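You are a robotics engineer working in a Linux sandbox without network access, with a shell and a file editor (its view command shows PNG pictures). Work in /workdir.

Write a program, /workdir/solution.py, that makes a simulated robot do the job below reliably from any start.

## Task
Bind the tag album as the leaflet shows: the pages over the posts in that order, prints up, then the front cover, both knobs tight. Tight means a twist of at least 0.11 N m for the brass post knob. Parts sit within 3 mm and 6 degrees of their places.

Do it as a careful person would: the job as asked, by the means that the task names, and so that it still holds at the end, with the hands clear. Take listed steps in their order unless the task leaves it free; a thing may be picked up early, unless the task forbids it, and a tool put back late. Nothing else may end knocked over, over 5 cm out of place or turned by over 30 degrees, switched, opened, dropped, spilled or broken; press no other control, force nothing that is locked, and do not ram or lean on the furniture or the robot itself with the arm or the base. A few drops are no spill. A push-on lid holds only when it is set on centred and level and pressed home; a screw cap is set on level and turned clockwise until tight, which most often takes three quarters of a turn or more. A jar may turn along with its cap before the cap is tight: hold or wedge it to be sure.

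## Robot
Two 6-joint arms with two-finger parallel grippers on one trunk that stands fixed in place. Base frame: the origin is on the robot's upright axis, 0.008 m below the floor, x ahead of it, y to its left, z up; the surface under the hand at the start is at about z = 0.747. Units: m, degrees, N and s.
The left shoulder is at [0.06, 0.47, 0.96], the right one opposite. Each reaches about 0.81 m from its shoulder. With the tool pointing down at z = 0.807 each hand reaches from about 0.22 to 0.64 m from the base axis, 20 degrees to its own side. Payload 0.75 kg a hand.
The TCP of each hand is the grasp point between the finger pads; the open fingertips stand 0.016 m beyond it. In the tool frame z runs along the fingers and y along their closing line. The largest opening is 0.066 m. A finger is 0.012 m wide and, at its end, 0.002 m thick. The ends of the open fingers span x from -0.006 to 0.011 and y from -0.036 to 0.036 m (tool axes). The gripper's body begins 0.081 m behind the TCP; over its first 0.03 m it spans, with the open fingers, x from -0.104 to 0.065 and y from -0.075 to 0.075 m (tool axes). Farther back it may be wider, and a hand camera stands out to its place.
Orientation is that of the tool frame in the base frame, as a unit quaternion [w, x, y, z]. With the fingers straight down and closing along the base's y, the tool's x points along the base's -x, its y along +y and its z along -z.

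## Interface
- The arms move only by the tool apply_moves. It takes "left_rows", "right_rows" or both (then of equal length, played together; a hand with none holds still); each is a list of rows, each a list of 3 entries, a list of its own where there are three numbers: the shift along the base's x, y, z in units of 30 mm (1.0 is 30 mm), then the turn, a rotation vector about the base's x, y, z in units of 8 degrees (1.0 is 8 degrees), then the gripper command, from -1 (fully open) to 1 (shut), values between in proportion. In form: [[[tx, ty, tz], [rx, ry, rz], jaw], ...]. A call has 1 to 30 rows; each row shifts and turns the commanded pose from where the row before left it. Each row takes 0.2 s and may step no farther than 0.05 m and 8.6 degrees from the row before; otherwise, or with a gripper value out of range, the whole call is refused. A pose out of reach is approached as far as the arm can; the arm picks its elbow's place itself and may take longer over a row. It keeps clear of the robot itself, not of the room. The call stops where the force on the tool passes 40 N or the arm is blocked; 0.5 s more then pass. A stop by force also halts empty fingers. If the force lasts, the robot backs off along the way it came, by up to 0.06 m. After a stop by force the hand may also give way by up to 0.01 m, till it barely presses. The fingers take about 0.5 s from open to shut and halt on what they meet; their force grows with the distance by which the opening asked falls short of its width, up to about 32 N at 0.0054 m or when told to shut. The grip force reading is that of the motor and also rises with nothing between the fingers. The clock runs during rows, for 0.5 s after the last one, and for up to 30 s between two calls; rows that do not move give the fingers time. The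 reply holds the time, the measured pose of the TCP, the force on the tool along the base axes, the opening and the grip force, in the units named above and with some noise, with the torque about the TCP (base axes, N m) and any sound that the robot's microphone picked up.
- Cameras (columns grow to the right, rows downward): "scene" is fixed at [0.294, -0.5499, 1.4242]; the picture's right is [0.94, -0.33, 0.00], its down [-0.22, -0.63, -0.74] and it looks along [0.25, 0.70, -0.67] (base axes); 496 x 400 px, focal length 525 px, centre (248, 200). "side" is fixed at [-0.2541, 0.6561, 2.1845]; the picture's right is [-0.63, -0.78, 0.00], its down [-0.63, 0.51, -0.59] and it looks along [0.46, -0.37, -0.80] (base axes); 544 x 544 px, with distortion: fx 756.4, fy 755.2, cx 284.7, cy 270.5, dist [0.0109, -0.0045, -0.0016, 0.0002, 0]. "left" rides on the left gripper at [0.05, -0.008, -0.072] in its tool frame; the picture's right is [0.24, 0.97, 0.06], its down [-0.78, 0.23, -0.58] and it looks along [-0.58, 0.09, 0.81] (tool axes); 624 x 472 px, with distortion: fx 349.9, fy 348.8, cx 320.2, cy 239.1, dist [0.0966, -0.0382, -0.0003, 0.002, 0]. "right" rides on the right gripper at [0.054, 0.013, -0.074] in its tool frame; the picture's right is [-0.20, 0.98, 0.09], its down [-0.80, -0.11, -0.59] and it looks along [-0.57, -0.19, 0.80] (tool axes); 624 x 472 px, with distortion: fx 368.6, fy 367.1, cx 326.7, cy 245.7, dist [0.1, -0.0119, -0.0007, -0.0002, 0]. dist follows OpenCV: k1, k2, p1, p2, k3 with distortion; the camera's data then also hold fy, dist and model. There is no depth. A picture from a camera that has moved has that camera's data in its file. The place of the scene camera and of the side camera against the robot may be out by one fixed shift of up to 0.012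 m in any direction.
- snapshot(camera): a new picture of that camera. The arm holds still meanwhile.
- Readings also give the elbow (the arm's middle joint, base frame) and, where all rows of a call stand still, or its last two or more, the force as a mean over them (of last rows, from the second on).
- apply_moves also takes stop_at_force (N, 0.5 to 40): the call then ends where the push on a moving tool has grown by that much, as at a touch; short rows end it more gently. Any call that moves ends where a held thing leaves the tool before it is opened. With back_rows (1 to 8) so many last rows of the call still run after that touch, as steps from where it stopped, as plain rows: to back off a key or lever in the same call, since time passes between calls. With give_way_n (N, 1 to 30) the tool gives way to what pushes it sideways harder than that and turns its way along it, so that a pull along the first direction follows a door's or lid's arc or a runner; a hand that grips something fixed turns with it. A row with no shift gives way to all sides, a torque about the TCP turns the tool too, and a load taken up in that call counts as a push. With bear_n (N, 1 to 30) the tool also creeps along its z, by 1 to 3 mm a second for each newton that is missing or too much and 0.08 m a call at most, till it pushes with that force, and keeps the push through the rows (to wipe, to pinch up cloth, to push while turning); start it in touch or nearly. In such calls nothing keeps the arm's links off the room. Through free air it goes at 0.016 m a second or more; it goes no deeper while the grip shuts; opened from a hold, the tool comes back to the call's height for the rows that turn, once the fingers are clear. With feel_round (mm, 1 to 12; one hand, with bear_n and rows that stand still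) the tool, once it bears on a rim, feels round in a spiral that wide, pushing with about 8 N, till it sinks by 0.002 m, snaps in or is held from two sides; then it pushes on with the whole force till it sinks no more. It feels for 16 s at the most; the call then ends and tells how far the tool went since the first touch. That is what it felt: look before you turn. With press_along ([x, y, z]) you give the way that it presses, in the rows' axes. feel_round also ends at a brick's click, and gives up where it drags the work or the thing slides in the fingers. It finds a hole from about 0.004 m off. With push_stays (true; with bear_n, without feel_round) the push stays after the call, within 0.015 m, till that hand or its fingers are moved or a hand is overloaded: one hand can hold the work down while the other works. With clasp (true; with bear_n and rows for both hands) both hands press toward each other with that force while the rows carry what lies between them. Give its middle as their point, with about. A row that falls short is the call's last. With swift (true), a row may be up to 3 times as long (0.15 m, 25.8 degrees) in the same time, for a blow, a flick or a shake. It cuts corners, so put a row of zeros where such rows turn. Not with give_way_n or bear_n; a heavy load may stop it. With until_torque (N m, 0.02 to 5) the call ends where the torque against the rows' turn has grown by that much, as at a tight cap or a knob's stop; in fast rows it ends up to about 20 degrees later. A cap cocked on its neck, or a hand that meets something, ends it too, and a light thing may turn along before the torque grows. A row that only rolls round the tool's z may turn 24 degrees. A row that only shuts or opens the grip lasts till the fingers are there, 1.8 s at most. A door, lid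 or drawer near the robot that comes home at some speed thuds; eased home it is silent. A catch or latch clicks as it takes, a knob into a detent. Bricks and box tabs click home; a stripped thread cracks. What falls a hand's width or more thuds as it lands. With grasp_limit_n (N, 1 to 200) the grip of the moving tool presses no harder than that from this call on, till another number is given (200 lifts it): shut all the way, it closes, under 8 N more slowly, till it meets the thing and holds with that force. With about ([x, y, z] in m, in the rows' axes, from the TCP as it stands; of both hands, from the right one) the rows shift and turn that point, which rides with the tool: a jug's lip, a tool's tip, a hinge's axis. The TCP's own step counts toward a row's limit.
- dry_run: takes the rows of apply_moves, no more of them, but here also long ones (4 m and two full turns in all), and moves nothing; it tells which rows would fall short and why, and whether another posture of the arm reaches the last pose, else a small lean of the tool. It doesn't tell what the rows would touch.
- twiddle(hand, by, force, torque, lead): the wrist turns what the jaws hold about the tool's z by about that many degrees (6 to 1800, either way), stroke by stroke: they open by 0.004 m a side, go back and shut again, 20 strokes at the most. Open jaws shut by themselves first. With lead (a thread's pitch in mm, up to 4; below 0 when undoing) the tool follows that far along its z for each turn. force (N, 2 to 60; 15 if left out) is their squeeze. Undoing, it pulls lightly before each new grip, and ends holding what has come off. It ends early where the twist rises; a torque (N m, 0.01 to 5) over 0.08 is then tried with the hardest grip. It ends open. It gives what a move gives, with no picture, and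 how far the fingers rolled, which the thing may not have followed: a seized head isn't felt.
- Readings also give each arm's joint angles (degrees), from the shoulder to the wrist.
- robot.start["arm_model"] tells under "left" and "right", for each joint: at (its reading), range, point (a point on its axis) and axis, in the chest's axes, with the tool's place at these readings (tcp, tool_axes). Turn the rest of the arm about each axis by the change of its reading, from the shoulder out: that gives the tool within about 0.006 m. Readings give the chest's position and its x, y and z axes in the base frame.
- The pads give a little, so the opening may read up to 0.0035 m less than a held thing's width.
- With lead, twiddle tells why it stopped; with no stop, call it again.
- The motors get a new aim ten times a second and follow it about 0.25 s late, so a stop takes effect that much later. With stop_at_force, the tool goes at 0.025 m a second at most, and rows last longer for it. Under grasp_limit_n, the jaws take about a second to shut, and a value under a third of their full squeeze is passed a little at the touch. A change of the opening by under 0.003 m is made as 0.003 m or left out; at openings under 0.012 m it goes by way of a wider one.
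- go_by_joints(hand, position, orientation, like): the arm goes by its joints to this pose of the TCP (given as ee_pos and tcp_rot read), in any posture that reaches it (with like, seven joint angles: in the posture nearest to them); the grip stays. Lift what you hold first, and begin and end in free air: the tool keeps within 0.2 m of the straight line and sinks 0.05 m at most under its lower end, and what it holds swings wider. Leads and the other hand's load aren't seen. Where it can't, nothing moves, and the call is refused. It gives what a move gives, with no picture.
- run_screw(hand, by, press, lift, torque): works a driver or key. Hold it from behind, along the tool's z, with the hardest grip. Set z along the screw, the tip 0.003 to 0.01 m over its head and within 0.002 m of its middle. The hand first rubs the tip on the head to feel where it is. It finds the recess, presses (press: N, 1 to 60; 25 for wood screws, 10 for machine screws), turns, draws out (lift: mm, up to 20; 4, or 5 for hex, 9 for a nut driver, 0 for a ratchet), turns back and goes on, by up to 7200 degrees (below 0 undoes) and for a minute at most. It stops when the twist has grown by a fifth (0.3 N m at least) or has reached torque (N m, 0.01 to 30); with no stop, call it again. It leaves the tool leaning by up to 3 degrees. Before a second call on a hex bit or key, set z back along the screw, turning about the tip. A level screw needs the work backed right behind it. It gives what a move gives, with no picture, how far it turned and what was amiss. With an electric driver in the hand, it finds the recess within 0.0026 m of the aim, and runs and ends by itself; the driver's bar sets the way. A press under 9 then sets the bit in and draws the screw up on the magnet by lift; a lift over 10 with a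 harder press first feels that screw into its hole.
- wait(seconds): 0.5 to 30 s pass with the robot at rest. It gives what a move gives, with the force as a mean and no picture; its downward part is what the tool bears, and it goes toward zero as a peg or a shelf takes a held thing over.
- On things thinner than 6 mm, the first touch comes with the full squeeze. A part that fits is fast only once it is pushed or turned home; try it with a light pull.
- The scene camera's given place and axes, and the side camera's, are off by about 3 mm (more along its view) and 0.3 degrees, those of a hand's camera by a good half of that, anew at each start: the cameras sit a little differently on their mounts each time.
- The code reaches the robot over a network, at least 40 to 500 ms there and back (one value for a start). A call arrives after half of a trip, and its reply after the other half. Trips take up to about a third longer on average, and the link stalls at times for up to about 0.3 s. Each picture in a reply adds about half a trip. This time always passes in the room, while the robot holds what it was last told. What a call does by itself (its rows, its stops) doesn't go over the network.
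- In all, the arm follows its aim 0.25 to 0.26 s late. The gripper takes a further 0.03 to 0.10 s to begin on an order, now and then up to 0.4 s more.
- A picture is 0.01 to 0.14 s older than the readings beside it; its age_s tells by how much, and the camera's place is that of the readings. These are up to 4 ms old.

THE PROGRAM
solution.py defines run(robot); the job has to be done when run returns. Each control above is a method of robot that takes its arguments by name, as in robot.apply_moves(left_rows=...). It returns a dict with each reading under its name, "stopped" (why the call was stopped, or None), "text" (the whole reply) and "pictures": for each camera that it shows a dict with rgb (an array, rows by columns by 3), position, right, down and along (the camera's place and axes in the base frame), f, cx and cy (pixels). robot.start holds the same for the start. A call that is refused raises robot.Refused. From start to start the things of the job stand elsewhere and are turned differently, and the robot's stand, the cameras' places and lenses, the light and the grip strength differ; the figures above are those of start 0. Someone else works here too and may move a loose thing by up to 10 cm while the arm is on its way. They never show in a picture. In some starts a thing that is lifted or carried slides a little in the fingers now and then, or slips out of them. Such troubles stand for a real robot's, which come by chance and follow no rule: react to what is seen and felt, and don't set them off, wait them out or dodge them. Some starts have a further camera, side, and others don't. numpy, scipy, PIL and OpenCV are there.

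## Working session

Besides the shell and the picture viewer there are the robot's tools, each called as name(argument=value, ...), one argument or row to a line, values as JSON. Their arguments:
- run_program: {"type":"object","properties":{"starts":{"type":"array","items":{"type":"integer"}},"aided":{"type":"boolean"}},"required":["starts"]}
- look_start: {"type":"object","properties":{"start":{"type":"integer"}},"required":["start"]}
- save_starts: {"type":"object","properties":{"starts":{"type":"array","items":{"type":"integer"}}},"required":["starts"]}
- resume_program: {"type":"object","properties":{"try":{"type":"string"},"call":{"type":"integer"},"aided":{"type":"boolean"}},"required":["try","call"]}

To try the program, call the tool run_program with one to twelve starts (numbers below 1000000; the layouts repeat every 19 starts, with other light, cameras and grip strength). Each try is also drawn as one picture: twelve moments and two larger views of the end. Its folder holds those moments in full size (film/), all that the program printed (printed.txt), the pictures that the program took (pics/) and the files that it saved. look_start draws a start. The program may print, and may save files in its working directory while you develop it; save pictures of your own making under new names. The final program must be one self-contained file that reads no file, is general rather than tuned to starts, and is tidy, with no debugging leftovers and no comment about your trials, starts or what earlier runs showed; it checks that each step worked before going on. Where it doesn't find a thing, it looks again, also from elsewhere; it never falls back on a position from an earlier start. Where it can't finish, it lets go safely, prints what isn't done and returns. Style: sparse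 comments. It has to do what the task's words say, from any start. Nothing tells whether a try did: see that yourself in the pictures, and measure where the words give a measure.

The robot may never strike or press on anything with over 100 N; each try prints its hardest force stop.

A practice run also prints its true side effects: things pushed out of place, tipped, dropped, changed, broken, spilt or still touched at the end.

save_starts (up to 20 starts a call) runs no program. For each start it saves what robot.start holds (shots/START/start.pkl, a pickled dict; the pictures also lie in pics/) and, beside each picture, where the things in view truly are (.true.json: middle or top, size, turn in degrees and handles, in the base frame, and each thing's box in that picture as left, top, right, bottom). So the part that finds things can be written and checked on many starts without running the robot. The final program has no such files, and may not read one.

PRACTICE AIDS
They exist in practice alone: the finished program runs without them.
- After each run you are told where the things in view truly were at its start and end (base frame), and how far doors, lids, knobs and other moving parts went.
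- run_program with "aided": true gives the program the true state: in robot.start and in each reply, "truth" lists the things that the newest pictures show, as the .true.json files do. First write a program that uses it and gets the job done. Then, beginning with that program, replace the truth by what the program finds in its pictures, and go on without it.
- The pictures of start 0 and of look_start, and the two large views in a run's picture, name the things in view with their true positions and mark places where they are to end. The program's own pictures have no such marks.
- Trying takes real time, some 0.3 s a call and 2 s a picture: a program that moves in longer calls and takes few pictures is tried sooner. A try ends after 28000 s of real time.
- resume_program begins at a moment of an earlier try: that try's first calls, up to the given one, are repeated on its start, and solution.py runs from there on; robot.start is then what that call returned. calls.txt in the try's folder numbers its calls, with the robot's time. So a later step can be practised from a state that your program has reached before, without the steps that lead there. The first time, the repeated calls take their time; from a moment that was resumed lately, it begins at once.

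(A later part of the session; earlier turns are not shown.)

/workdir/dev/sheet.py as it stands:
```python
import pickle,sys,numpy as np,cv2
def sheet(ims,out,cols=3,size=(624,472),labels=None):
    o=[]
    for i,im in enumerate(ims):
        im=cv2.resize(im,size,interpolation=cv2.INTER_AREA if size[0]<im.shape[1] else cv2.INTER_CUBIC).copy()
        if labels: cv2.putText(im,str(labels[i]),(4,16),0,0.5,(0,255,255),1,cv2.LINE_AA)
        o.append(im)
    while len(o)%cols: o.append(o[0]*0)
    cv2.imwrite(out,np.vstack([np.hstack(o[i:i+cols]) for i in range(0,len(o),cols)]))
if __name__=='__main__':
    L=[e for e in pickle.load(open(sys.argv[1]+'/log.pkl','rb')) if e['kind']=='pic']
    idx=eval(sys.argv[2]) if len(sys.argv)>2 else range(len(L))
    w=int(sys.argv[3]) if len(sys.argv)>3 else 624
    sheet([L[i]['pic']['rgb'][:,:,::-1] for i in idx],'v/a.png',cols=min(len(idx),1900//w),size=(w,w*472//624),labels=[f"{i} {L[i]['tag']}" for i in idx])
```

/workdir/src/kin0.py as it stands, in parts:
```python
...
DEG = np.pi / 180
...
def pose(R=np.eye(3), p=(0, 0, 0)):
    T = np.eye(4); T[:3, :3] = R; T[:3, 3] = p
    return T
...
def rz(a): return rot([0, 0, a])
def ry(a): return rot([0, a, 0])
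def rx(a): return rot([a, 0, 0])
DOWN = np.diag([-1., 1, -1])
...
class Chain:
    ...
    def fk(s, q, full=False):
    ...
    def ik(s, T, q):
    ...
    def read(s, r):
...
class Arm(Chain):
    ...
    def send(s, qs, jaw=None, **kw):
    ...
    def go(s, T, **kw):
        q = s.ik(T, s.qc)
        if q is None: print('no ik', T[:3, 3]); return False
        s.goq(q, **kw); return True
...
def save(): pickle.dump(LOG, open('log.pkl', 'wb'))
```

```bash
cd /workdir; ls -la --time-style=full-iso runs/004*/log.pkl; cat > dev/t2.py <<'E'
import pickle,numpy as np,cv2,sys
exec(open('src/kin0.py').read())
np.set_printoptions(precision=1,suppress=True,linewidth=220,floatmode='fixed',sign=' ')
for s in (0,10):
  LOG=pickle.load(open(f'runs/004_start{s}/log.pkl','rb'))
  for e in LOG[:26]:
    if e['kind']=='move':
        r=e['r']; print(r['clock'],np.degrees(e['qc']).round(),np.degrees(e['qc']-e['q']),r[e['side']+'_ee_pos'],r['stopped'], r['text'].split('\n')[0][:200] if not r['text'].startswith('clock') else '')
    else: print('   pic',e['tag'],[t['yaw'] for t in e['truth'] if 'album' in t['name']])
LOG=pickle.load(open(f'runs/004_start4/log.pkl','rb'))
np.set_printoptions(precision=2)
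for e in LOG:
    if 'rep' in e: r=e['r']; print(e['rep'],np.degrees(e['qc']-e['q']),r[e['side']+'_ee_pos'])
E
python3 dev/t2.py
```

```text
-rw-r--r-- 1 agent agent 43661844 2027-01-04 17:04:03.138845499 +0000 runs/004_start0/log.pkl
-rw-r--r-- 1 agent agent 43660735 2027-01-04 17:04:17.198846092 +0000 runs/004_start10/log.pkl
-rw-r--r-- 1 agent agent 91885801 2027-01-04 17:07:02.118853048 +0000 runs/004_start4/log.pkl
2.4 [ 22.0  -7.0 110.0   0.0  77.0  22.0] [ 0.9 -0.2  0.4 -0.6 -1.1  1.0] [0.3497, -0.353, 1.0011] None 
4.0 [ 22.0  -7.0 110.0   0.0  77.0  22.0] [ 0.5 -1.2  0.8 -0.2 -0.5  0.3] [0.3536, 0.3506, 0.9979] None 
6.7 [  35.0   70.0   23.0    3.0  112.0    7.0] [ 0.6  5.1 -9.3 -0.6  4.4  0.3] [0.4749, -0.1714, 0.8185] None 
   pic blue album page [124.0, 119.0, 75.0, -77.0, -90.0, 109.0, -67.0, -73.0, -65.0]
8.9 [ 42.0  70.0  20.0  13.0  98.0  58.0] [ 0.0  4.0 -8.1  0.4  3.9  0.6] [0.4569, -0.0595, 0.8115] None 
   pic yellow album page [124.0, 119.0, 75.0, -77.0, -90.0, 109.0, -67.0, -73.0, -65.0]
11.2 [ 42.0  66.0  34.0 -14.0  58.0  34.0] [-0.2  1.2 -4.8 -0.6  2.6 -0.3] [0.5737, -0.0564, 0.7758] None 
   pic red album page [124.0, 119.0, 99.0, -78.0, -90.0, 109.0, -67.0, -73.0, -66.0]
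13.0 [30.0 58.0 47.0 -2.0 60.0  6.0] [ 0.1 -0.7 -2.6 -1.1  1.5  0.3] [0.5942, -0.161, 0.7762] None 
   pic album front cover [124.0, 119.0, 99.0, -43.0, -90.0, 109.0, -67.0, -73.0, -18.0]
15.3 [33.0 46.0 46.0 15.0 98.0 -0.0] [ 0.5 -1.7 -0.7 -0.8  0.4  0.0] [0.4739, -0.1482, 0.9108] None 
   pic rand [124.0, 119.0, 99.0, -43.0, -90.0, 109.0, -67.0, -73.0, -18.0]
19.0 [ 40.0  60.0  28.0 -10.0  94.0 -90.0] [ 0.4 -3.6  7.4 -0.9 -5.7  0.8] [0.5252, -0.1227, 0.8731] None 
   pic rand [124.0, 119.0, 99.0, -43.0, -90.0, 109.0, -67.0, -73.0, -18.0]
23.9 [ 52.0  33.0  81.0 -27.0  65.0  62.0] [ 0.1 -1.1 -0.9 -0.1  0.4  0.3] [0.4302, -0.1292, 0.8612] None 
   pic rand [124.0, 119.0, 99.0, -43.0, -90.0, 109.0, -67.0, -73.0, -18.0]
28.6 [  34.0   40.0   68.0    3.0   65.0 -107.0] [ 0.0 -0.5  1.5 -0.2 -3.2  0.1] [0.5044, -0.1566, 0.8596] None 
   pic rand [124.0, 119.0, 99.0, -43.0, -90.0, 109.0, -67.0, -73.0, -18.0]
35.4 [ 43.0  53.0  48.0  -7.0  67.0 144.0] [-0.2  0.3 -0.5  1.1 -0.9 -0.4] [0.5206, -0.0723, 0.8437] None 
36.5 [ 43.0  53.0  48.0  -7.0  67.0 153.0] [-0.2 -0.1  0.3  1.0 -1.4 -0.6] [0.5208, -0.0687, 0.843] None 
   pic rand [124.0, 119.0, 99.0, -43.0, -90.0, 109.0, -67.0, -73.0, -18.0]
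42.8 [ 43.0  51.0  36.0 -14.0  98.0 -42.0] [ 0.3 -1.6  1.6 -1.5 -1.8  0.3] [0.4943, -0.132, 0.9165] None 
   pic rand [124.0, 119.0, 99.0, -43.0, -90.0, 109.0, -67.0, -73.0, -18.0]
45.6 [  35.0   50.0   38.0   -8.0   78.0 -114.0] [-0.1 -3.2  6.2 -0.4 -5.4  0.2] [0.5774, -0.1386, 0.9241] None 
   pic rand [124.0, 119.0, 99.0, -43.0, -90.0, 109.0, -67.0, -73.0, -18.0]
52.5 [ 47.0  44.0  55.0  -7.0  67.0 134.0] [-0.2 -2.4  0.0  1.1 -0.8 -0.7] [0.4758, -0.0541, 0.8685] None 
1.6 [ 22.0  -7.0 110.0   0.0  77.0  22.0] [-0.3 -0.4  0.1 -0.1 -0.4 -0.5] [0.3486, -0.3484, 0.9983] None 
4.3 [ 22.0  -7.0 110.0   0.0  77.0  22.0] [ 0.4 -0.7  0.9 -0.5 -1.0  0.4] [0.3514, 0.3496, 1.0009] None 
7.7 [30.0 66.0 30.0 -3.0 80.0 41.0] [ 0.1  1.5 -3.5 -0.1  1.8  0.2] [0.591, -0.1791, 0.7963] None 
   pic green album page [-92.0, -101.0, 56.0, 91.0, -101.0, 68.0, -97.0, 104.0, 102.0]
9.8 [ 45.0  74.0  19.0 -23.0  77.0  70.0] [-0.1  3.8 -8.5  0.5  3.7 -1.5] [0.5626, -0.081, 0.7812] None 
   pic pink album page [-92.0, -101.0, 56.0, 91.0, -101.0, 63.0, -97.0, 104.0, 102.0]
12.3 [  35.0   65.0   32.0   17.0  101.0   43.0] [-0.2 -0.8 -2.8  0.4  2.1  0.2] [0.4555, -0.1195, 0.7886] None 
   pic purple album page [-92.0, -101.0, 56.0, 91.0, -99.0, 70.0, -145.0, 104.0, 103.0]
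14.1 [ 30.0  54.0  54.0   7.0  95.0  17.0] [ 0.1 -1.7 -0.9 -0.5  0.5  0.2] [0.459, -0.2106, 0.7925] None 
   pic album front cover [-92.0, -101.0, 56.0, 91.0, -99.0, 70.0, -145.0, 104.0, 103.0]
16.0 [  31.0   61.0   32.0    2.0  100.0   18.0] [ 0.2  1.4 -3.0 -0.6  1.4  0.1] [0.5193, -0.1846, 0.8399] None 
   pic rand [-92.0, -101.0, 56.0, 91.0, -99.0, 70.0, -145.0, 104.0, 103.0]
18.2 [29.0 36.0 64.0 14.0 91.0 -6.0] [ 0.1 -1.9 -0.4 -0.4  0.1 -0.4] [0.4595, -0.1938, 0.9076] None 
   pic rand [-92.0, -101.0, 56.0, 91.0, -99.0, 70.0, -145.0, 104.0, 103.0]
21.3 [ 27.0  54.0  38.0  23.0  93.0  62.0] [-0.2  1.4 -3.1  0.8  1.4  0.4] [0.5186, -0.1468, 0.8878] None 
   pic rand [-92.0, -101.0, 56.0, 91.0, -99.0, 70.0, -145.0, 104.0, 103.0]
27.1 [ 37.0  46.0  56.0 -11.0  80.0 -91.0] [ 0.2 -2.7  1.1 -0.7 -1.9  0.3] [0.51, -0.1726, 0.8477] None 
   pic rand [-92.0, -101.0, 56.0, 91.0, -99.0, 70.0, -145.0, 104.0, 103.0]
28.8 [ 38.0  56.0  41.0 -16.0  90.0 -77.0] [ 0.2 -0.2 -0.2 -0.9 -1.2  0.3] [0.528, -0.1749, 0.8444] None 
   pic rand [-92.0, -101.0, 56.0, 91.0, -99.0, 70.0, -145.0, 104.0, 103.0]
35.9 [  34.0   55.0   44.0    9.0   77.0  150.0] [-0.5 -1.8  0.6  1.2 -1.6 -0.4] [0.5281, -0.1186, 0.8266] None 
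37.4 [  34.0   54.0   44.0   11.0   76.0  165.0] [-0.5 -1.9  0.7  1.2 -1.6 -0.5] [0.5291, -0.114, 0.8277] None 
   pic rand [-92.0, -101.0, 56.0, 91.0, -99.0, 70.0, -145.0, 104.0, 103.0]
44.5 [ 34.0  59.0  28.0  -0.0  90.0 -65.0] [ 0.3 -1.5  2.1 -1.0 -2.1 -0.0] [0.5556, -0.1409, 0.879] None 
46.5 [  34.0   59.0   25.0   -2.0   93.0 -103.0] [ 0.2 -2.9  5.3 -0.5 -4.2 -0.0] [0.5586, -0.1479, 0.888] None 
   pic rand [-92.0, -101.0, 56.0, 91.0, -99.0, 70.0, -145.0, 104.0, 103.0]
2 [ 0.01  1.02 -1.59  0.04  1.07 -0.16] [0.4434, -0.1577, 0.8078]
2 [-0.12  1.01 -1.44 -0.11  0.63 -0.30] [0.4418, -0.1568, 0.8084]
2 [-0.05  1.54 -0.63 -0.18 -0.37 -0.20] [0.4442, -0.1553, 0.8167]
2 [-0.22  1.72 -1.31 -0.19  0.46 -0.11] [0.4428, -0.1546, 0.8151]
2 [-0.02  2.30 -2.91 -0.12  1.24 -0.25] [0.4398, -0.1597, 0.8128]
2 [ 0.09  2.42 -2.27 -0.26  0.65 -0.06] [0.4418, -0.1587, 0.8168]
1 [ 0.05  1.74 -2.28 -0.14  0.76 -0.05] [0.4407, -0.1596, 0.8109]
1 [-0.16  1.62 -1.98  0.19  1.15 -0.60] [0.4424, -0.1572, 0.8113]
1 [-0.03  1.00 -1.98 -0.10  1.36 -0.09] [0.4419, -0.1579, 0.8059]
1 [-0.25  0.98 -1.51  0.07  0.99 -0.46] [0.4422, -0.1558, 0.8076]
1 [-0.04  0.99 -1.50 -0.05  0.66 -0.06] [0.4422, -0.1577, 0.8079]
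1 [-0.02  0.99 -1.51 -0.07  1.03 -0.10] [0.4433, -0.1569, 0.8079]
0.5 [-0.02  0.98 -1.62 -0.22  1.05 -0.07] [0.4425, -0.157, 0.8072]
0.5 [-0.07  0.98 -1.62 -0.16  0.76 -0.37] [0.4416, -0.1576, 0.8072]
0.5 [-0.08  0.97 -1.62  0.03  0.84 -0.26] [0.4421, -0.1577, 0.8072]
0.5 [-0.20  0.97 -1.63 -0.17  0.65 -0.48] [0.4405, -0.1569, 0.8071]
0.5 [-0.28  0.98 -1.64  0.06  0.86 -0.47] [0.441, -0.1565, 0.8071]
0.5 [-0.28  1.01 -1.62  0.14  1.06 -0.59] [0.4418, -0.1562, 0.8075]
```

```bash
cd /workdir; cat > src/e3.py <<'E'
def run(robot):
    A = Arm(robot, 'right'); L = Arm(robot, 'left')
    rng = np.random.default_rng(0)
    try:
        def at(p, yaw=0, lean=0, side=0): return pose(rz(yaw * DEG) @ ry(-lean * DEG) @ rx(side * DEG) @ DOWN, p)
        L.go(at([0.35, 0.35, 1.0]))
        T = at([0.36, -0.05, 0.86]); A.go(T, hold=3); q = A.qc.copy()
        def off(v):
            N = T.copy(); N[:3, 3] += np.array(v) * 1e-3
            return A.ik(N, q)
        def tag(t): LOG[-1]['t'] = t
        tag('start')
        for i in range(8):
            A.send([off([0.02 * (-1) ** i, 0, 0])]); tag('tiny')
        for k in range(3):
            A.send([off([0.12 * (i + 1 + 30 * k), 0, 0]) for i in range(30)]); tag('creep')
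        for i in range(6):
            A.send([off([0, 0, z]) for z in (15, 30, 30, 30, 24, 18, 12, 6, 3, 0, 0, 0)]); tag('from above')
        for i in range(6):
            A.send([off([0, 0, z]) for z in (30, 30, 30, 20, 15, 10, 8, 7, 6, 5, 4, 3, 2, 1, 0, 0, 0)]); tag('from above slow')
        b = np.array([0.6, 2.2, 1.2, 1, 1, 1]) * DEG
        for i in range(6):
            A.send([q + b * a for a in (1, 1, -.85, -.85, .7, .7, -.55, -.55, .45, .45, -.35, -.35, .25, .25, -.15, -.15, .08, -.05, 0, 0)]); tag('dither')
        for i in range(6):
            A.send([q + np.array([1, 0, 1, 1, 1, 1]) * DEG * a for a in (1.5, 1.5, 1.2, .9, .6, .3, 0, 0)]); tag('joint approach')
        for i in range(6):
            A.send([q + np.array([1, 0, 1, 1, 1, 1]) * DEG * a for a in (1.5, 1.5, 1.5, 0, 0)]); tag('joint step')
        for i in range(3):
            A.send([q] * 10); tag('hold')
        for j in range(6):
            e = np.eye(6)[j] * DEG
            for a in (3, 0, -3, 0, 3, 0, -3, 0):
                A.send([(A.qc + q + a * e) / 2, q + a * e, q + a * e]); tag(f'j{j} {a}')
    finally:
        save()
E
cat src/kin0.py src/e3.py > solution.py
```

```text
(no output)
```

run_program(
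  starts=[0,5],
)

```text
start 0: the program crashed; ended at 72 s after 26 calls; force stops 0; side effects: none; picture: runs/005_start0/film.png
truly, at the start (base frame, m): album back cover middle [0.51, 0.073, 0.772], turned 124.0 degrees; blue album page middle [0.486, -0.161, 0.765], turned 119.0 degrees; yellow album page middle [0.476, -0.06, 0.765], turned 75.0 degrees; red album page middle [0.626, -0.045, 0.765], turned -77.0 degrees; green album page middle [0.613, 0.261, 0.765], turned -90.0 degrees; pink album page middle [0.607, 0.359, 0.765], turned 109.0 degrees; purple album page middle [0.485, 0.252, 0.765], turned -67.0 degrees; orange album page middle [0.482, 0.344, 0.765], turned -73.0 degrees; album front cover middle [0.638, -0.142, 0.765], turned -65.0 degrees; brass post knob middle [0.62, -0.217, 0.762], turned -108.0 degrees; brass post knob middle [0.534, -0.206, 0.762], turned 126.0 degrees; page board middle [0.546, 0.304, 0.755], turned -86.0 degrees; cover board middle [0.561, -0.14, 0.755], turned -83.0 degrees
truly, at the end (base frame, m): album back cover middle [0.51, 0.073, 0.772], turned 124.0 degrees; blue album page middle [0.486, -0.161, 0.765], turned 119.0 degrees; yellow album page middle [0.476, -0.06, 0.765], turned 75.0 degrees; red album page middle [0.626, -0.045, 0.765], turned -77.0 degrees; green album page middle [0.613, 0.261, 0.765], turned -90.0 degrees; pink album page middle [0.607, 0.359, 0.765], turned 109.0 degrees; purple album page middle [0.485, 0.252, 0.765], turned -67.0 degrees; orange album page middle [0.482, 0.344, 0.765], turned -73.0 degrees; album front cover middle [0.638, -0.142, 0.765], turned -65.0 degrees; brass post knob middle [0.62, -0.217, 0.762], turned -108.0 degrees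; brass post knob middle [0.534, -0.206, 0.762], turned 126.0 degrees; cover board middle [0.561, -0.14, 0.755], turned -83.0 degrees; page board middle [0.546, 0.304, 0.755], turned -86.0 degrees
Traceback (most recent call last):
  File "solution.py", line 112, in run
    A.send([q + b * a for a in (1, 1, -.85, -.85, .7, .7, -.55, -.55, .45, .45, -.35, -.35, .25, .25, -.15, -.15, .08, -.05, 0, 0)]); tag('dither')
    ~~~~~~^^^^^^^^^^^^^^^^^^^^^^^^^^^^^^^^^^^^^^^^^^^^^^^^^^^^^^^^^^^^^^^^^^^^^^^^^^^^^^^^^^^^^^^^^^^^^^^^^^^^^^^^^^^^^^^^^^^^^^^^^^
  File "solution.py", line 68, in send
    s.r = r = s.robot.apply_moves(**{s.side + '_rows': rows}, **kw)
              ~~~~~~~~~~~~~~~~~~~^^^^^^^^^^^^^^^^^^^^^^^^^^^^^^^^^^
Refused: row 3 steps farther than a row can; nothing moved

start 5: the program crashed; ended at 77 s after 26 calls; force stops 0; side effects: none; picture: runs/005_start5/film.png
truly, at the start (base frame, m): album back cover middle [0.522, 0.002, 0.773], turned -117.0 degrees; blue album page middle [0.463, -0.147, 0.766], turned 118.0 degrees; yellow album page middle [0.681, 0.25, 0.764], turned -99.0 degrees; red album page middle [0.596, -0.143, 0.766], turned 101.0 degrees; green album page middle [0.591, -0.24, 0.766], turned 99.0 degrees; pink album page middle [0.664, 0.152, 0.764], turned -84.0 degrees; purple album page middle [0.54, 0.259, 0.764], turned -99.0 degrees; orange album page middle [0.52, 0.163, 0.764], turned 106.0 degrees; album front cover middle [0.45, -0.243, 0.767], turned -95.0 degrees; brass post knob middle [0.558, -0.33, 0.763], turned 30.0 degrees; brass post knob middle [0.492, -0.303, 0.763], turned 113.0 degrees; cover board middle [0.522, -0.229, 0.756], turned -91.0 degrees; page board middle [0.597, 0.205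, 0.754], turned -96.0 degrees
truly, at the end (base frame, m): album back cover middle [0.522, 0.002, 0.773], turned -117.0 degrees; blue album page middle [0.463, -0.147, 0.766], turned 118.0 degrees; yellow album page middle [0.681, 0.25, 0.764], turned -99.0 degrees; red album page middle [0.596, -0.143, 0.766], turned 101.0 degrees; green album page middle [0.591, -0.24, 0.766], turned 99.0 degrees; pink album page middle [0.664, 0.152, 0.764], turned -84.0 degrees; purple album page middle [0.54, 0.259, 0.764], turned -99.0 degrees; orange album page middle [0.52, 0.163, 0.764], turned 106.0 degrees; album front cover middle [0.45, -0.243, 0.767], turned -95.0 degrees; brass post knob middle [0.558, -0.33, 0.763], turned 30.0 degrees; brass post knob middle [0.492, -0.303, 0.763], turned 113.0 degrees; cover board middle [0.522, -0.229, 0.756], turned -91.0 degrees; page board middle [0.597, 0.205, 0.754], turned -96.0 degrees
Traceback (most recent call last):
  File "solution.py", line 112, in run
    A.send([q + b * a for a in (1, 1, -.85, -.85, .7, .7, -.55, -.55, .45, .45, -.35, -.35, .25, .25, -.15, -.15, .08, -.05, 0, 0)]); tag('dither')
    ~~~~~~^^^^^^^^^^^^^^^^^^^^^^^^^^^^^^^^^^^^^^^^^^^^^^^^^^^^^^^^^^^^^^^^^^^^^^^^^^^^^^^^^^^^^^^^^^^^^^^^^^^^^^^^^^^^^^^^^^^^^^^^^^
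  File "solution.py", line 68, in send
    s.r = r = s.robot.apply_moves(**{s.side + '_rows': rows}, **kw)
              ~~~~~~~~~~~~~~~~~~~^^^^^^^^^^^^^^^^^^^^^^^^^^^^^^^^^^
Refused: row 3 steps farther than a row can; nothing moved
```

```bash
cd /workdir; cat > dev/t2.py <<'E'
import pickle,numpy as np,cv2,sys
exec(open('src/kin0.py').read())
np.set_printoptions(precision=2,suppress=True,linewidth=220,floatmode='fixed',sign=' ')
Ls=[[e for e in pickle.load(open(f'runs/005_start{s}/log.pkl','rb')) if 't' in e] for s in (0,5)]
Cs=[Chain(pickle.load(open(f'shots/{s}/start.pkl','rb')),'right') for s in (0,5)]
for es in zip(*Ls):
    o=es[0]['t'].ljust(16)
    for e,C in zip(es,Cs):
        o+=' '.join(f'{x:5.2f}' for x in np.degrees(e['qc']-e['q']))+' |'+' '.join(f'{x:5.1f}' for x in (e['r']['right_ee_pos']-C.fk(e['qc'])[:3,3])*1e3)+'  ||  '
    print(o)
E
python3 dev/t2.py
```

```text
start            0.24  1.01 -1.21 -0.06  0.34  0.11 | -0.4  -3.9   3.1  ||   0.09  0.98 -1.27  0.23 -0.03 -0.10 | -1.7  -5.1   2.5  ||  
tiny             0.23  1.02 -1.22 -0.06  0.34  0.11 | -0.4  -3.9   3.1  ||   0.09  0.98 -1.28  0.23 -0.03 -0.10 | -1.7  -5.1   2.5  ||  
tiny             0.24  1.01 -1.21 -0.06  0.33  0.12 | -0.4  -3.9   3.1  ||   0.09  0.98 -1.27  0.23 -0.04 -0.10 | -1.7  -5.1   2.5  ||  
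tiny             0.23  1.02 -1.22 -0.06  0.34  0.11 | -0.4  -3.9   3.1  ||   0.09  0.98 -1.28  0.23 -0.03 -0.10 | -1.7  -5.1   2.5  ||  
tiny             0.24  1.01 -1.21 -0.06  0.33  0.12 | -0.4  -3.9   3.1  ||   0.09  0.98 -1.27  0.23 -0.04 -0.10 | -1.7  -5.1   2.5  ||  
tiny             0.23  1.02 -1.22 -0.06  0.34  0.11 | -0.4  -3.9   3.1  ||   0.09  0.98 -1.28  0.23 -0.03 -0.10 | -1.7  -5.1   2.5  ||  
tiny             0.24  1.01 -1.21 -0.06  0.33  0.12 | -0.4  -3.9   3.1  ||   0.09  0.98 -1.27  0.23 -0.04 -0.10 | -1.7  -5.1   2.5  ||  
tiny             0.23  1.02 -1.22 -0.06  0.34  0.11 | -0.4  -3.9   3.1  ||   0.09  0.98 -1.28  0.23 -0.03 -0.10 | -1.7  -5.1   2.5  ||  
tiny             0.24  1.01 -1.21 -0.06  0.33  0.12 | -0.4  -3.9   3.1  ||   0.09  0.98 -1.27  0.23 -0.04 -0.10 | -1.7  -5.1   2.5  ||  
creep           -0.09  1.32 -1.90 -0.06  1.04 -0.21 | -3.2  -2.7   2.4  ||  -0.25  0.90 -1.33  0.24  0.32 -0.43 | -3.6  -2.5   1.5  ||  
creep           -0.15  1.44 -2.07 -0.08  1.11 -0.25 | -3.9  -2.5   2.7  ||  -0.40  1.05 -1.68  0.26  0.79 -0.63 | -4.7  -1.7   1.1  ||  
creep           -0.29  1.52 -2.31 -0.07  1.27 -0.37 | -5.2  -2.3   2.3  ||  -0.50  1.12 -1.87  0.26  0.95 -0.79 | -5.6  -1.4   0.9  ||  
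from above      -0.06  0.97 -1.26 -0.09  0.60 -0.13 | -2.3  -1.7   2.5  ||  -0.12  0.94 -1.18  0.27  0.45 -0.31 | -1.8  -2.3   2.6  ||  
from above      -0.10  0.97 -1.26 -0.10  0.60 -0.14 | -2.7  -1.5   2.4  ||  -0.16  0.95 -1.05  0.28  0.40 -0.39 | -1.8  -1.7   3.3  ||  
from above      -0.10  0.98 -1.37 -0.10  0.76 -0.14 | -2.7  -1.5   2.0  ||  -0.20  0.93 -0.77  0.25  0.27 -0.40 | -1.6  -0.6   4.5  ||  
from above      -0.25  0.96 -1.17 -0.09  0.58 -0.32 | -3.5  -0.4   2.8  ||  -0.20  0.92 -0.72  0.28  0.15 -0.41 | -1.7  -0.9   4.6  ||  
from above      -0.24  0.98 -1.39 -0.09  0.69 -0.31 | -3.9  -1.2   1.9  ||  -0.21  0.95 -1.06  0.27  0.47 -0.41 | -2.1  -1.2   3.3  ||  
from above      -0.23  1.00 -1.47 -0.09  0.78 -0.31 | -3.9  -1.3   1.7  ||  -0.21  0.93 -0.90  0.25  0.37 -0.40 | -1.9  -0.9   3.8  ||  
from above slow -0.26  0.98 -1.30 -0.04  0.74 -0.28 | -3.5  -0.7   2.4  ||  -0.22  0.95 -0.97  0.27  0.37 -0.41 | -2.1  -1.1   3.7  ||  
from above slow -0.24  0.99 -1.38 -0.07  0.68 -0.27 | -3.8  -1.2   2.1  ||  -0.25  0.93 -0.80  0.25  0.27 -0.48 | -2.1  -0.5   4.3  ||  
from above slow -0.25  0.98 -1.29 -0.09  0.65 -0.21 | -3.7  -0.8   2.5  ||  -0.26  0.96 -1.34  0.31  0.58 -0.49 | -3.0  -1.8   2.0  ||  
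from above slow -0.21  0.98 -1.61 -0.10  0.83 -0.24 | -4.1  -1.9   0.9  ||  -0.27  0.96 -1.26  0.32  0.59 -0.50 | -2.8  -1.5   2.4  ||  
from above slow -0.21  1.03 -1.19 -0.09  0.48 -0.24 | -3.4  -1.0   3.3  ||  -0.26  0.97 -1.26  0.33  0.59 -0.50 | -2.8  -1.6   2.4  ||  
from above slow -0.20  1.03 -1.39 -0.09  0.74 -0.24 | -3.4  -1.1   2.4  ||  -0.25  0.95 -0.99  0.30  0.46 -0.49 | -2.2  -0.8   3.6  ||  
```

```bash
cd /workdir; cat > src/e3.py <<'E'
def run(robot):
    A = Arm(robot, 'right'); L = Arm(robot, 'left')
    rng = np.random.default_rng(0)
    try:
        def at(p, yaw=0, lean=0, side=0): return pose(rz(yaw * DEG) @ ry(-lean * DEG) @ rx(side * DEG) @ DOWN, p)
        L.go(at([0.35, 0.35, 1.0]))
        T = at([0.36, -0.05, 0.86]); A.go(T, hold=3); q = A.qc.copy()
        def tag(t): LOG[-1]['t'] = t
        tag('start')
        b = np.array([0.6, 2.2, 1.2, 1, 1, 1]) * DEG
        for i in range(4):
            A.send([q + b * a for a in (1, 1,0, -.85, -.85,0, .7, .7, -.55, -.55, .45, .45, -.35, -.35, .25, .25, -.15, -.15, .08, -.05, 0, 0)]); tag('dither')
        for i in range(4):
            A.send([q + np.array([1, 0, 1, 1, 1, 1]) * DEG * a for a in (1.5, 1.5, 1.2, .9, .6, .3, 0, 0)]); tag('joint approach')
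        for i in range(4):
            A.send([q + np.array([1, 0, 1, 1, 1, 1]) * DEG * a for a in (1.5, 1.5, 1.5, 0, 0)]); tag('joint step')
        for i in range(2):
            A.send([q] * 10); tag('hold')
        for j in range(6):
            e = np.eye(6)[j] * DEG
            for a in (4, 0, -4, 0, 4, 0):
                A.send([(A.qc + q + a * e) / 2, q + a * e, q + a * e]); tag(f'j{j} {a}')
    finally:
        save()
E
cat src/kin0.py src/e3.py > solution.py; sed -i 's/005_/006_/' dev/t2.py
```

```text
(no output)
```

run_program(
  starts=[0,5],
  aided=true,
)

```text
start 0: the program ran to its end; ended at 86 s after 52 calls; force stops 0; side effects: none; picture: runs/006_start0/film.png
truly, at the start (base frame, m): album back cover middle [0.51, 0.073, 0.772], turned 124.0 degrees; blue album page middle [0.486, -0.161, 0.765], turned 119.0 degrees; yellow album page middle [0.476, -0.06, 0.765], turned 75.0 degrees; red album page middle [0.626, -0.045, 0.765], turned -77.0 degrees; green album page middle [0.613, 0.261, 0.765], turned -90.0 degrees; pink album page middle [0.607, 0.359, 0.765], turned 109.0 degrees; purple album page middle [0.485, 0.252, 0.765], turned -67.0 degrees; orange album page middle [0.482, 0.344, 0.765], turned -73.0 degrees; album front cover middle [0.638, -0.142, 0.765], turned -65.0 degrees; brass post knob middle [0.62, -0.217, 0.762], turned -108.0 degrees; brass post knob middle [0.534, -0.206, 0.762], turned 126.0 degrees; page board middle [0.546, 0.304, 0.755], turned -86.0 degrees; cover board middle [0.561, -0.14, 0.755], turned -83.0 degrees
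truly, at the end (base frame, m): album back cover middle [0.51, 0.073, 0.772], turned 124.0 degrees; blue album page middle [0.486, -0.161, 0.765], turned 119.0 degrees; yellow album page middle [0.476, -0.06, 0.765], turned 75.0 degrees; red album page middle [0.626, -0.045, 0.765], turned -77.0 degrees; green album page middle [0.613, 0.261, 0.765], turned -90.0 degrees; pink album page middle [0.607, 0.359, 0.765], turned 109.0 degrees; purple album page middle [0.485, 0.252, 0.765], turned -67.0 degrees; orange album page middle [0.482, 0.344, 0.765], turned -73.0 degrees; album front cover middle [0.638, -0.142, 0.765], turned -65.0 degrees; brass post knob middle [0.62, -0.217, 0.762], turned -108.0 degrees; brass post knob middle [0.534, -0.206, 0.762], turned 126.0 degrees; cover board middle [0.561, -0.14, 0.755], turned -83.0 degrees; page board middle [0.546, 0.304, 0.755], turned -86.0 degrees

start 5: the program ran to its end; ended at 95 s after 52 calls; force stops 0; side effects: none; picture: runs/006_start5/film.png
truly, at the start (base frame, m): album back cover middle [0.522, 0.002, 0.773], turned -117.0 degrees; blue album page middle [0.463, -0.147, 0.766], turned 118.0 degrees; yellow album page middle [0.681, 0.25, 0.764], turned -99.0 degrees; red album page middle [0.596, -0.143, 0.766], turned 101.0 degrees; green album page middle [0.591, -0.24, 0.766], turned 99.0 degrees; pink album page middle [0.664, 0.152, 0.764], turned -84.0 degrees; purple album page middle [0.54, 0.259, 0.764], turned -99.0 degrees; orange album page middle [0.52, 0.163, 0.764], turned 106.0 degrees; album front cover middle [0.45, -0.243, 0.767], turned -95.0 degrees; brass post knob middle [0.558, -0.33, 0.763], turned 30.0 degrees; brass post knob middle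 [0.492, -0.303, 0.763], turned 113.0 degrees; cover board middle [0.522, -0.229, 0.756], turned -91.0 degrees; page board middle [0.597, 0.205, 0.754], turned -96.0 degrees
truly, at the end (base frame, m): album back cover middle [0.522, 0.002, 0.773], turned -117.0 degrees; blue album page middle [0.463, -0.147, 0.766], turned 118.0 degrees; yellow album page middle [0.681, 0.25, 0.764], turned -99.0 degrees; red album page middle [0.596, -0.143, 0.766], turned 101.0 degrees; green album page middle [0.591, -0.24, 0.766], turned 99.0 degrees; pink album page middle [0.664, 0.152, 0.764], turned -84.0 degrees; purple album page middle [0.54, 0.259, 0.764], turned -99.0 degrees; orange album page middle [0.52, 0.163, 0.764], turned 106.0 degrees; album front cover middle [0.45, -0.243, 0.767], turned -95.0 degrees; brass post knob middle [0.558, -0.33, 0.763], turned 30.0 degrees; brass post knob middle [0.492, -0.303, 0.763], turned 113.0 degrees; cover board middle [0.522, -0.229, 0.756], turned -91.0 degrees; page board middle [0.597, 0.205, 0.754], turned -96.0 degrees
```

```bash
cd /workdir; python3 dev/t2.py
```

```text
start            0.25  1.06 -1.24 -0.06  0.43  0.07 | -0.2  -3.8   3.4  ||   0.05  0.92 -1.28  0.23  0.06 -0.18 | -1.9  -4.7   1.9  ||  
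dither           0.06  0.13 -1.67  0.13  1.01  0.00 | -2.0  -4.6  -7.2  ||  -0.15 -0.34 -1.26  0.45  0.65 -0.20 | -2.7  -4.0  -9.2  ||  
dither          -0.08 -0.27 -1.46 -0.04  0.78 -0.25 | -3.8  -3.8  -9.6  ||  -0.22 -0.26 -1.26  0.52  0.86 -0.24 | -2.6  -3.2  -8.5  ||  
dither          -0.00  0.42 -1.68  0.14  0.94 -0.19 | -2.4  -4.2  -4.4  ||  -0.09 -0.17 -1.42  0.41  0.52 -0.32 | -3.0  -5.1  -8.5  ||  
dither           0.10  0.08 -1.18  0.06  0.59 -0.13 | -1.4  -3.8  -5.1  ||  -0.06 -0.34 -1.16  0.45  0.32 -0.32 | -2.5  -5.0  -8.6  ||  
joint approach  -0.23  0.07 -1.49  0.06  0.02 -0.39 | -5.8  -5.1  -6.6  ||  -0.30 -0.34 -1.76  0.16  0.49 -0.38 | -6.4  -5.5 -11.7  ||  
joint approach  -0.24  0.05 -1.41 -0.06  0.07 -0.43 | -6.0  -4.4  -6.5  ||  -0.25 -0.33 -1.41  0.35  0.37 -0.81 | -4.9  -5.0  -9.9  ||  
joint approach  -0.16  0.05 -2.21 -0.22  0.56 -0.42 | -7.4  -6.6 -10.4  ||  -0.19 -0.33 -1.49  0.15  0.36 -0.60 | -5.2  -5.2 -10.2  ||  
joint approach  -0.22  0.08 -1.59 -0.01  0.45 -0.42 | -5.5  -4.3  -7.1  ||  -0.07 -0.34 -1.98  0.13  0.62 -0.00 | -5.4  -7.2 -12.6  ||  
joint step      -0.23  0.09 -1.40  0.08  0.37 -0.39 | -4.8  -3.8  -6.1  ||  -0.16 -0.33 -1.68  0.01  0.27 -0.19 | -6.1  -6.2 -11.2  ||  
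joint step      -0.02  0.06 -1.62 -0.33  0.15 -0.06 | -5.6  -5.7  -7.4  ||  -0.05 -0.36 -1.09  0.13  0.06  0.01 | -3.6  -5.1  -8.5  ||  
joint step       0.05  0.05 -1.99 -0.04  0.67 -0.08 | -4.3  -6.7  -9.4  ||  -0.14 -0.34 -0.88  0.12 -0.27 -0.09 | -4.3  -4.6  -7.3  ||  
joint step      -0.27  0.08 -1.99  0.03  0.55 -0.51 | -6.8  -5.5  -9.0  ||  -0.22 -0.32 -0.88  0.13 -0.15 -0.23 | -4.6  -3.8  -7.2  ||  
hold            -0.27  0.08 -1.98  0.03  0.55 -0.51 | -6.7  -5.4  -8.9  ||  -0.22 -0.32 -0.88  0.13 -0.15 -0.23 | -4.6  -3.8  -7.2  ||  
hold            -0.27  0.08 -1.98  0.03  0.55 -0.51 | -6.7  -5.4  -8.9  ||  -0.22 -0.32 -0.88  0.13 -0.15 -0.23 | -4.6  -3.8  -7.2  ||  
j0 4            -0.10  0.11 -1.28 -0.04  0.58 -0.31 | -3.2  -3.3  -5.3  ||   0.15 -0.27 -0.98  0.27  0.24 -0.29 | -0.6  -5.2  -7.2  ||  
j0 0            -0.37  0.09 -1.39 -0.05  0.57 -0.28 | -5.8  -2.2  -6.0  ||  -0.27 -0.32 -0.76  0.30  0.15 -0.22 | -3.5  -2.4  -6.6  ||  
j0 -4           -0.33  0.04 -1.72 -0.02  0.73 -0.21 | -6.5  -3.1  -8.1  ||  -0.23 -0.35 -0.78  0.35  0.14 -0.22 | -3.3  -2.6  -6.9  ||  
j0 0             0.08  0.07 -1.75  0.07  0.79 -0.30 | -2.9  -5.6  -8.0  ||   0.24 -0.32 -0.87  0.31  0.24 -0.10 |  0.0  -5.4  -7.1  ||  
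j0 4             0.08  0.10 -1.50  0.07  0.83 -0.34 | -1.8  -4.6  -6.4  ||  -0.01 -0.26 -0.97  0.28  0.29 -0.21 | -1.7  -4.3  -7.2  ||  
j0 0            -0.22  0.08 -1.38  0.06  0.66 -0.17 | -4.1  -2.9  -6.0  ||  -0.29 -0.32 -0.87  0.31  0.24 -0.29 | -3.8  -2.6  -7.1  ||  
j1 4            -0.16  1.64 -1.92  0.05  1.13 -0.09 | -2.6  -1.7   5.5  ||  -0.15  1.17 -1.36  0.31  0.87 -0.23 | -1.2  -1.2   3.9  ||  
j1 0            -0.00 -1.20 -1.88  0.08  0.77  0.09 | -5.3  -7.9 -19.8  ||  -0.15 -1.30 -1.40  0.33  0.59 -0.18 | -4.7  -6.2 -18.3  ||  
j1 -4            0.04 -1.42 -1.61  0.03  0.76 -0.15 | -3.9  -6.2 -21.1  ||  -0.14 -1.29 -1.39  0.34  0.57 -0.12 | -3.9  -5.3 -18.9  ||  
j1 0             0.01  1.68 -1.58  0.01  0.77 -0.11 | -1.4  -2.1   7.2  ||  -0.16  1.36 -1.47  0.41  0.90 -0.14 | -1.4  -1.7   4.8  ||  
j1 4            -0.02  1.69 -2.10  0.10  1.05 -0.08 | -2.2  -3.5   5.1  ||  -0.14  1.45 -1.69  0.39  0.84 -0.24 | -1.8  -2.5   4.9  ||  
j1 0            -0.02 -1.00 -2.06  0.13  0.89 -0.24 | -5.4  -8.1 -18.9  ||  -0.15 -1.12 -1.56  0.37  0.57 -0.19 | -4.9  -6.7 -17.6  ||  
j2 4            -0.03 -1.03 -0.98  0.09  0.49 -0.20 | -3.4  -4.9 -13.5  ||   0.01 -1.03 -0.86  0.31  0.57  0.00 | -2.0  -4.7 -12.9  ||  
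j2 0            -0.04 -0.87 -2.20  0.01  0.50 -0.23 | -7.0  -9.3 -18.5  ||   0.02 -0.94 -1.87  0.20  0.64  0.08 | -4.9  -8.2 -17.4  ||  
j2 -4           -0.03 -0.82 -1.57  0.03  0.56 -0.23 | -4.2  -5.6 -15.7  ||   0.02 -1.03 -1.89  0.23  0.64 -0.30 | -4.4  -7.7 -19.3  ||  
j2 0            -0.03 -0.86 -1.03  0.04  0.65 -0.13 | -2.9  -3.9 -12.8  ||   0.01 -0.93 -0.88  0.31  0.56 -0.31 | -1.8  -4.3 -12.6  ||  
j2 4            -0.02 -0.91 -0.80  0.01  0.65 -0.12 | -2.5  -3.3 -11.6  ||   0.06 -0.86 -1.18  0.33  0.65 -0.25 | -2.3  -5.9 -12.9  ||  
j2 0            -0.02 -0.86 -1.93  0.05  0.74 -0.13 | -5.4  -7.6 -17.1  ||   0.04 -0.96 -1.27  0.30  0.45 -0.24 | -3.0  -6.4 -14.8  ||  
j3 4            -0.04 -0.85 -1.88  0.27  0.68 -0.10 | -4.9  -7.8 -16.8  ||   0.03 -0.93 -1.26  0.42  0.69 -0.31 | -2.2  -6.0 -14.6  ||  
j3 0            -0.02 -0.85 -1.58 -0.16  0.61 -0.14 | -5.1  -5.9 -15.4  ||   0.02 -0.94 -1.26  0.20  0.45 -0.18 | -3.3  -6.1 -14.5  ||  
j3 -4           -0.04 -0.85 -1.59  0.02  0.58 -0.10 | -4.8  -6.3 -15.3  ||   0.01 -0.92 -1.24  0.21  0.57 -0.10 | -3.1  -5.5 -14.2  ||  
j3 0            -0.05 -0.84 -1.59  0.17  0.65 -0.00 | -4.3  -6.3 -15.2  ||   0.03 -0.94 -1.23  0.65  0.48 -0.20 | -1.9  -6.7 -14.4  ||  
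j3 4            -0.03 -0.86 -1.56  0.35  0.70 -0.11 | -3.4  -6.5 -15.4  ||   0.01 -0.93 -1.25  0.74  0.55 -0.27 | -1.7  -6.8 -14.5  ||  
j3 0            -0.01 -0.86 -1.58  0.02  0.89 -0.22 | -3.9  -5.5 -15.5  ||   0.04 -0.94 -1.25  0.11  0.67 -0.22 | -3.0  -5.3 -14.5  ||  
j4 4            -0.04 -0.86 -1.59  0.05  0.88 -0.19 | -4.1  -5.5 -15.2  ||   0.02 -0.96 -1.17  0.33  0.75 -0.20 | -2.1  -5.1 -14.0  ||  
j4 0            -0.04 -0.86 -1.59  0.06  0.17 -0.14 | -5.6  -7.5 -15.4  ||   0.02 -0.95 -1.17  0.26  0.35 -0.19 | -3.1  -6.1 -14.2  ||  
j4 -4            0.12 -0.86 -1.60 -0.06  0.09  0.17 | -4.9  -8.4 -16.1  ||   0.03 -0.95 -1.18  0.24  0.42 -0.19 | -2.9  -5.9 -14.6  ||  
j4 0             0.12 -0.85 -1.61 -0.06  0.86  0.22 | -3.4  -6.3 -15.5  ||   0.02 -0.94 -1.19  0.32  0.52 -0.21 | -2.7  -5.8 -14.1  ||  
j4 4             0.11 -0.85 -1.41  0.02  0.57  0.20 | -3.3  -6.4 -14.1  ||   0.03 -0.96 -1.18  0.36  0.52 -0.20 | -2.4  -5.9 -13.9  ||  
j4 0             0.11 -0.84 -1.27 -0.04  0.39  0.21 | -3.2  -6.1 -13.8  ||   0.01 -0.97 -1.19  0.36  0.64 -0.21 | -2.4  -5.5 -14.5  ||  
j5 4             0.05 -0.84 -1.02  0.22  0.34 -0.13 | -2.4  -5.4 -12.5  ||  -0.01 -0.95 -1.26  0.33  0.76  0.20 | -2.5  -5.3 -14.7  ||  
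j5 0             0.05 -0.84 -1.02  0.03  0.33 -0.30 | -2.9  -5.1 -12.5  ||  -0.01 -0.96 -1.26  0.31  0.79 -0.32 | -2.5  -5.2 -14.8  ||  
j5 -4            0.03 -0.86 -1.02 -0.09  0.35 -0.13 | -3.4  -4.6 -12.7  ||  -0.01 -0.96 -1.25  0.25  0.66 -0.47 | -2.8  -5.4 -14.7  ||  
j5 0             0.04 -0.84 -1.00  0.04  0.39  0.01 | -2.8  -4.8 -12.5  ||   0.00 -0.94 -1.26  0.25  0.54  0.01 | -3.0  -5.8 -14.5  ||  
j5 4             0.02 -0.86 -1.21  0.23  0.56 -0.09 | -2.7  -5.5 -13.7  ||   0.00 -0.94 -1.25  0.24  0.66  0.11 | -2.8  -5.5 -14.5  ||  
j5 0             0.03 -0.87 -1.21  0.02  0.56 -0.31 | -3.2  -5.1 -13.8  ||  -0.00 -0.95 -1.19  0.25  0.63 -0.31 | -2.7  -5.3 -14.3  ||  
```

```bash
cd /workdir; cat > dev/t1.py <<'E'
import pickle,numpy as np,cv2,sys
sys.path.insert(0,'dev')
from sheet import sheet
ims=[];lab=[]
for s in (0,10,4):
    L=[e for e in pickle.load(open(f'runs/004_start{s}/log.pkl','rb')) if e['kind']=='pic']
    for i,e in enumerate(L):
        if 'album' in e['tag']: ims.append(e['pic']['rgb'][:,:,::-1]); lab.append(f'{s} {i}')
sheet(ims,'v/a.png',4,(468,354),lab)
E
python3 dev/t1.py
```

```text
(no output)
```

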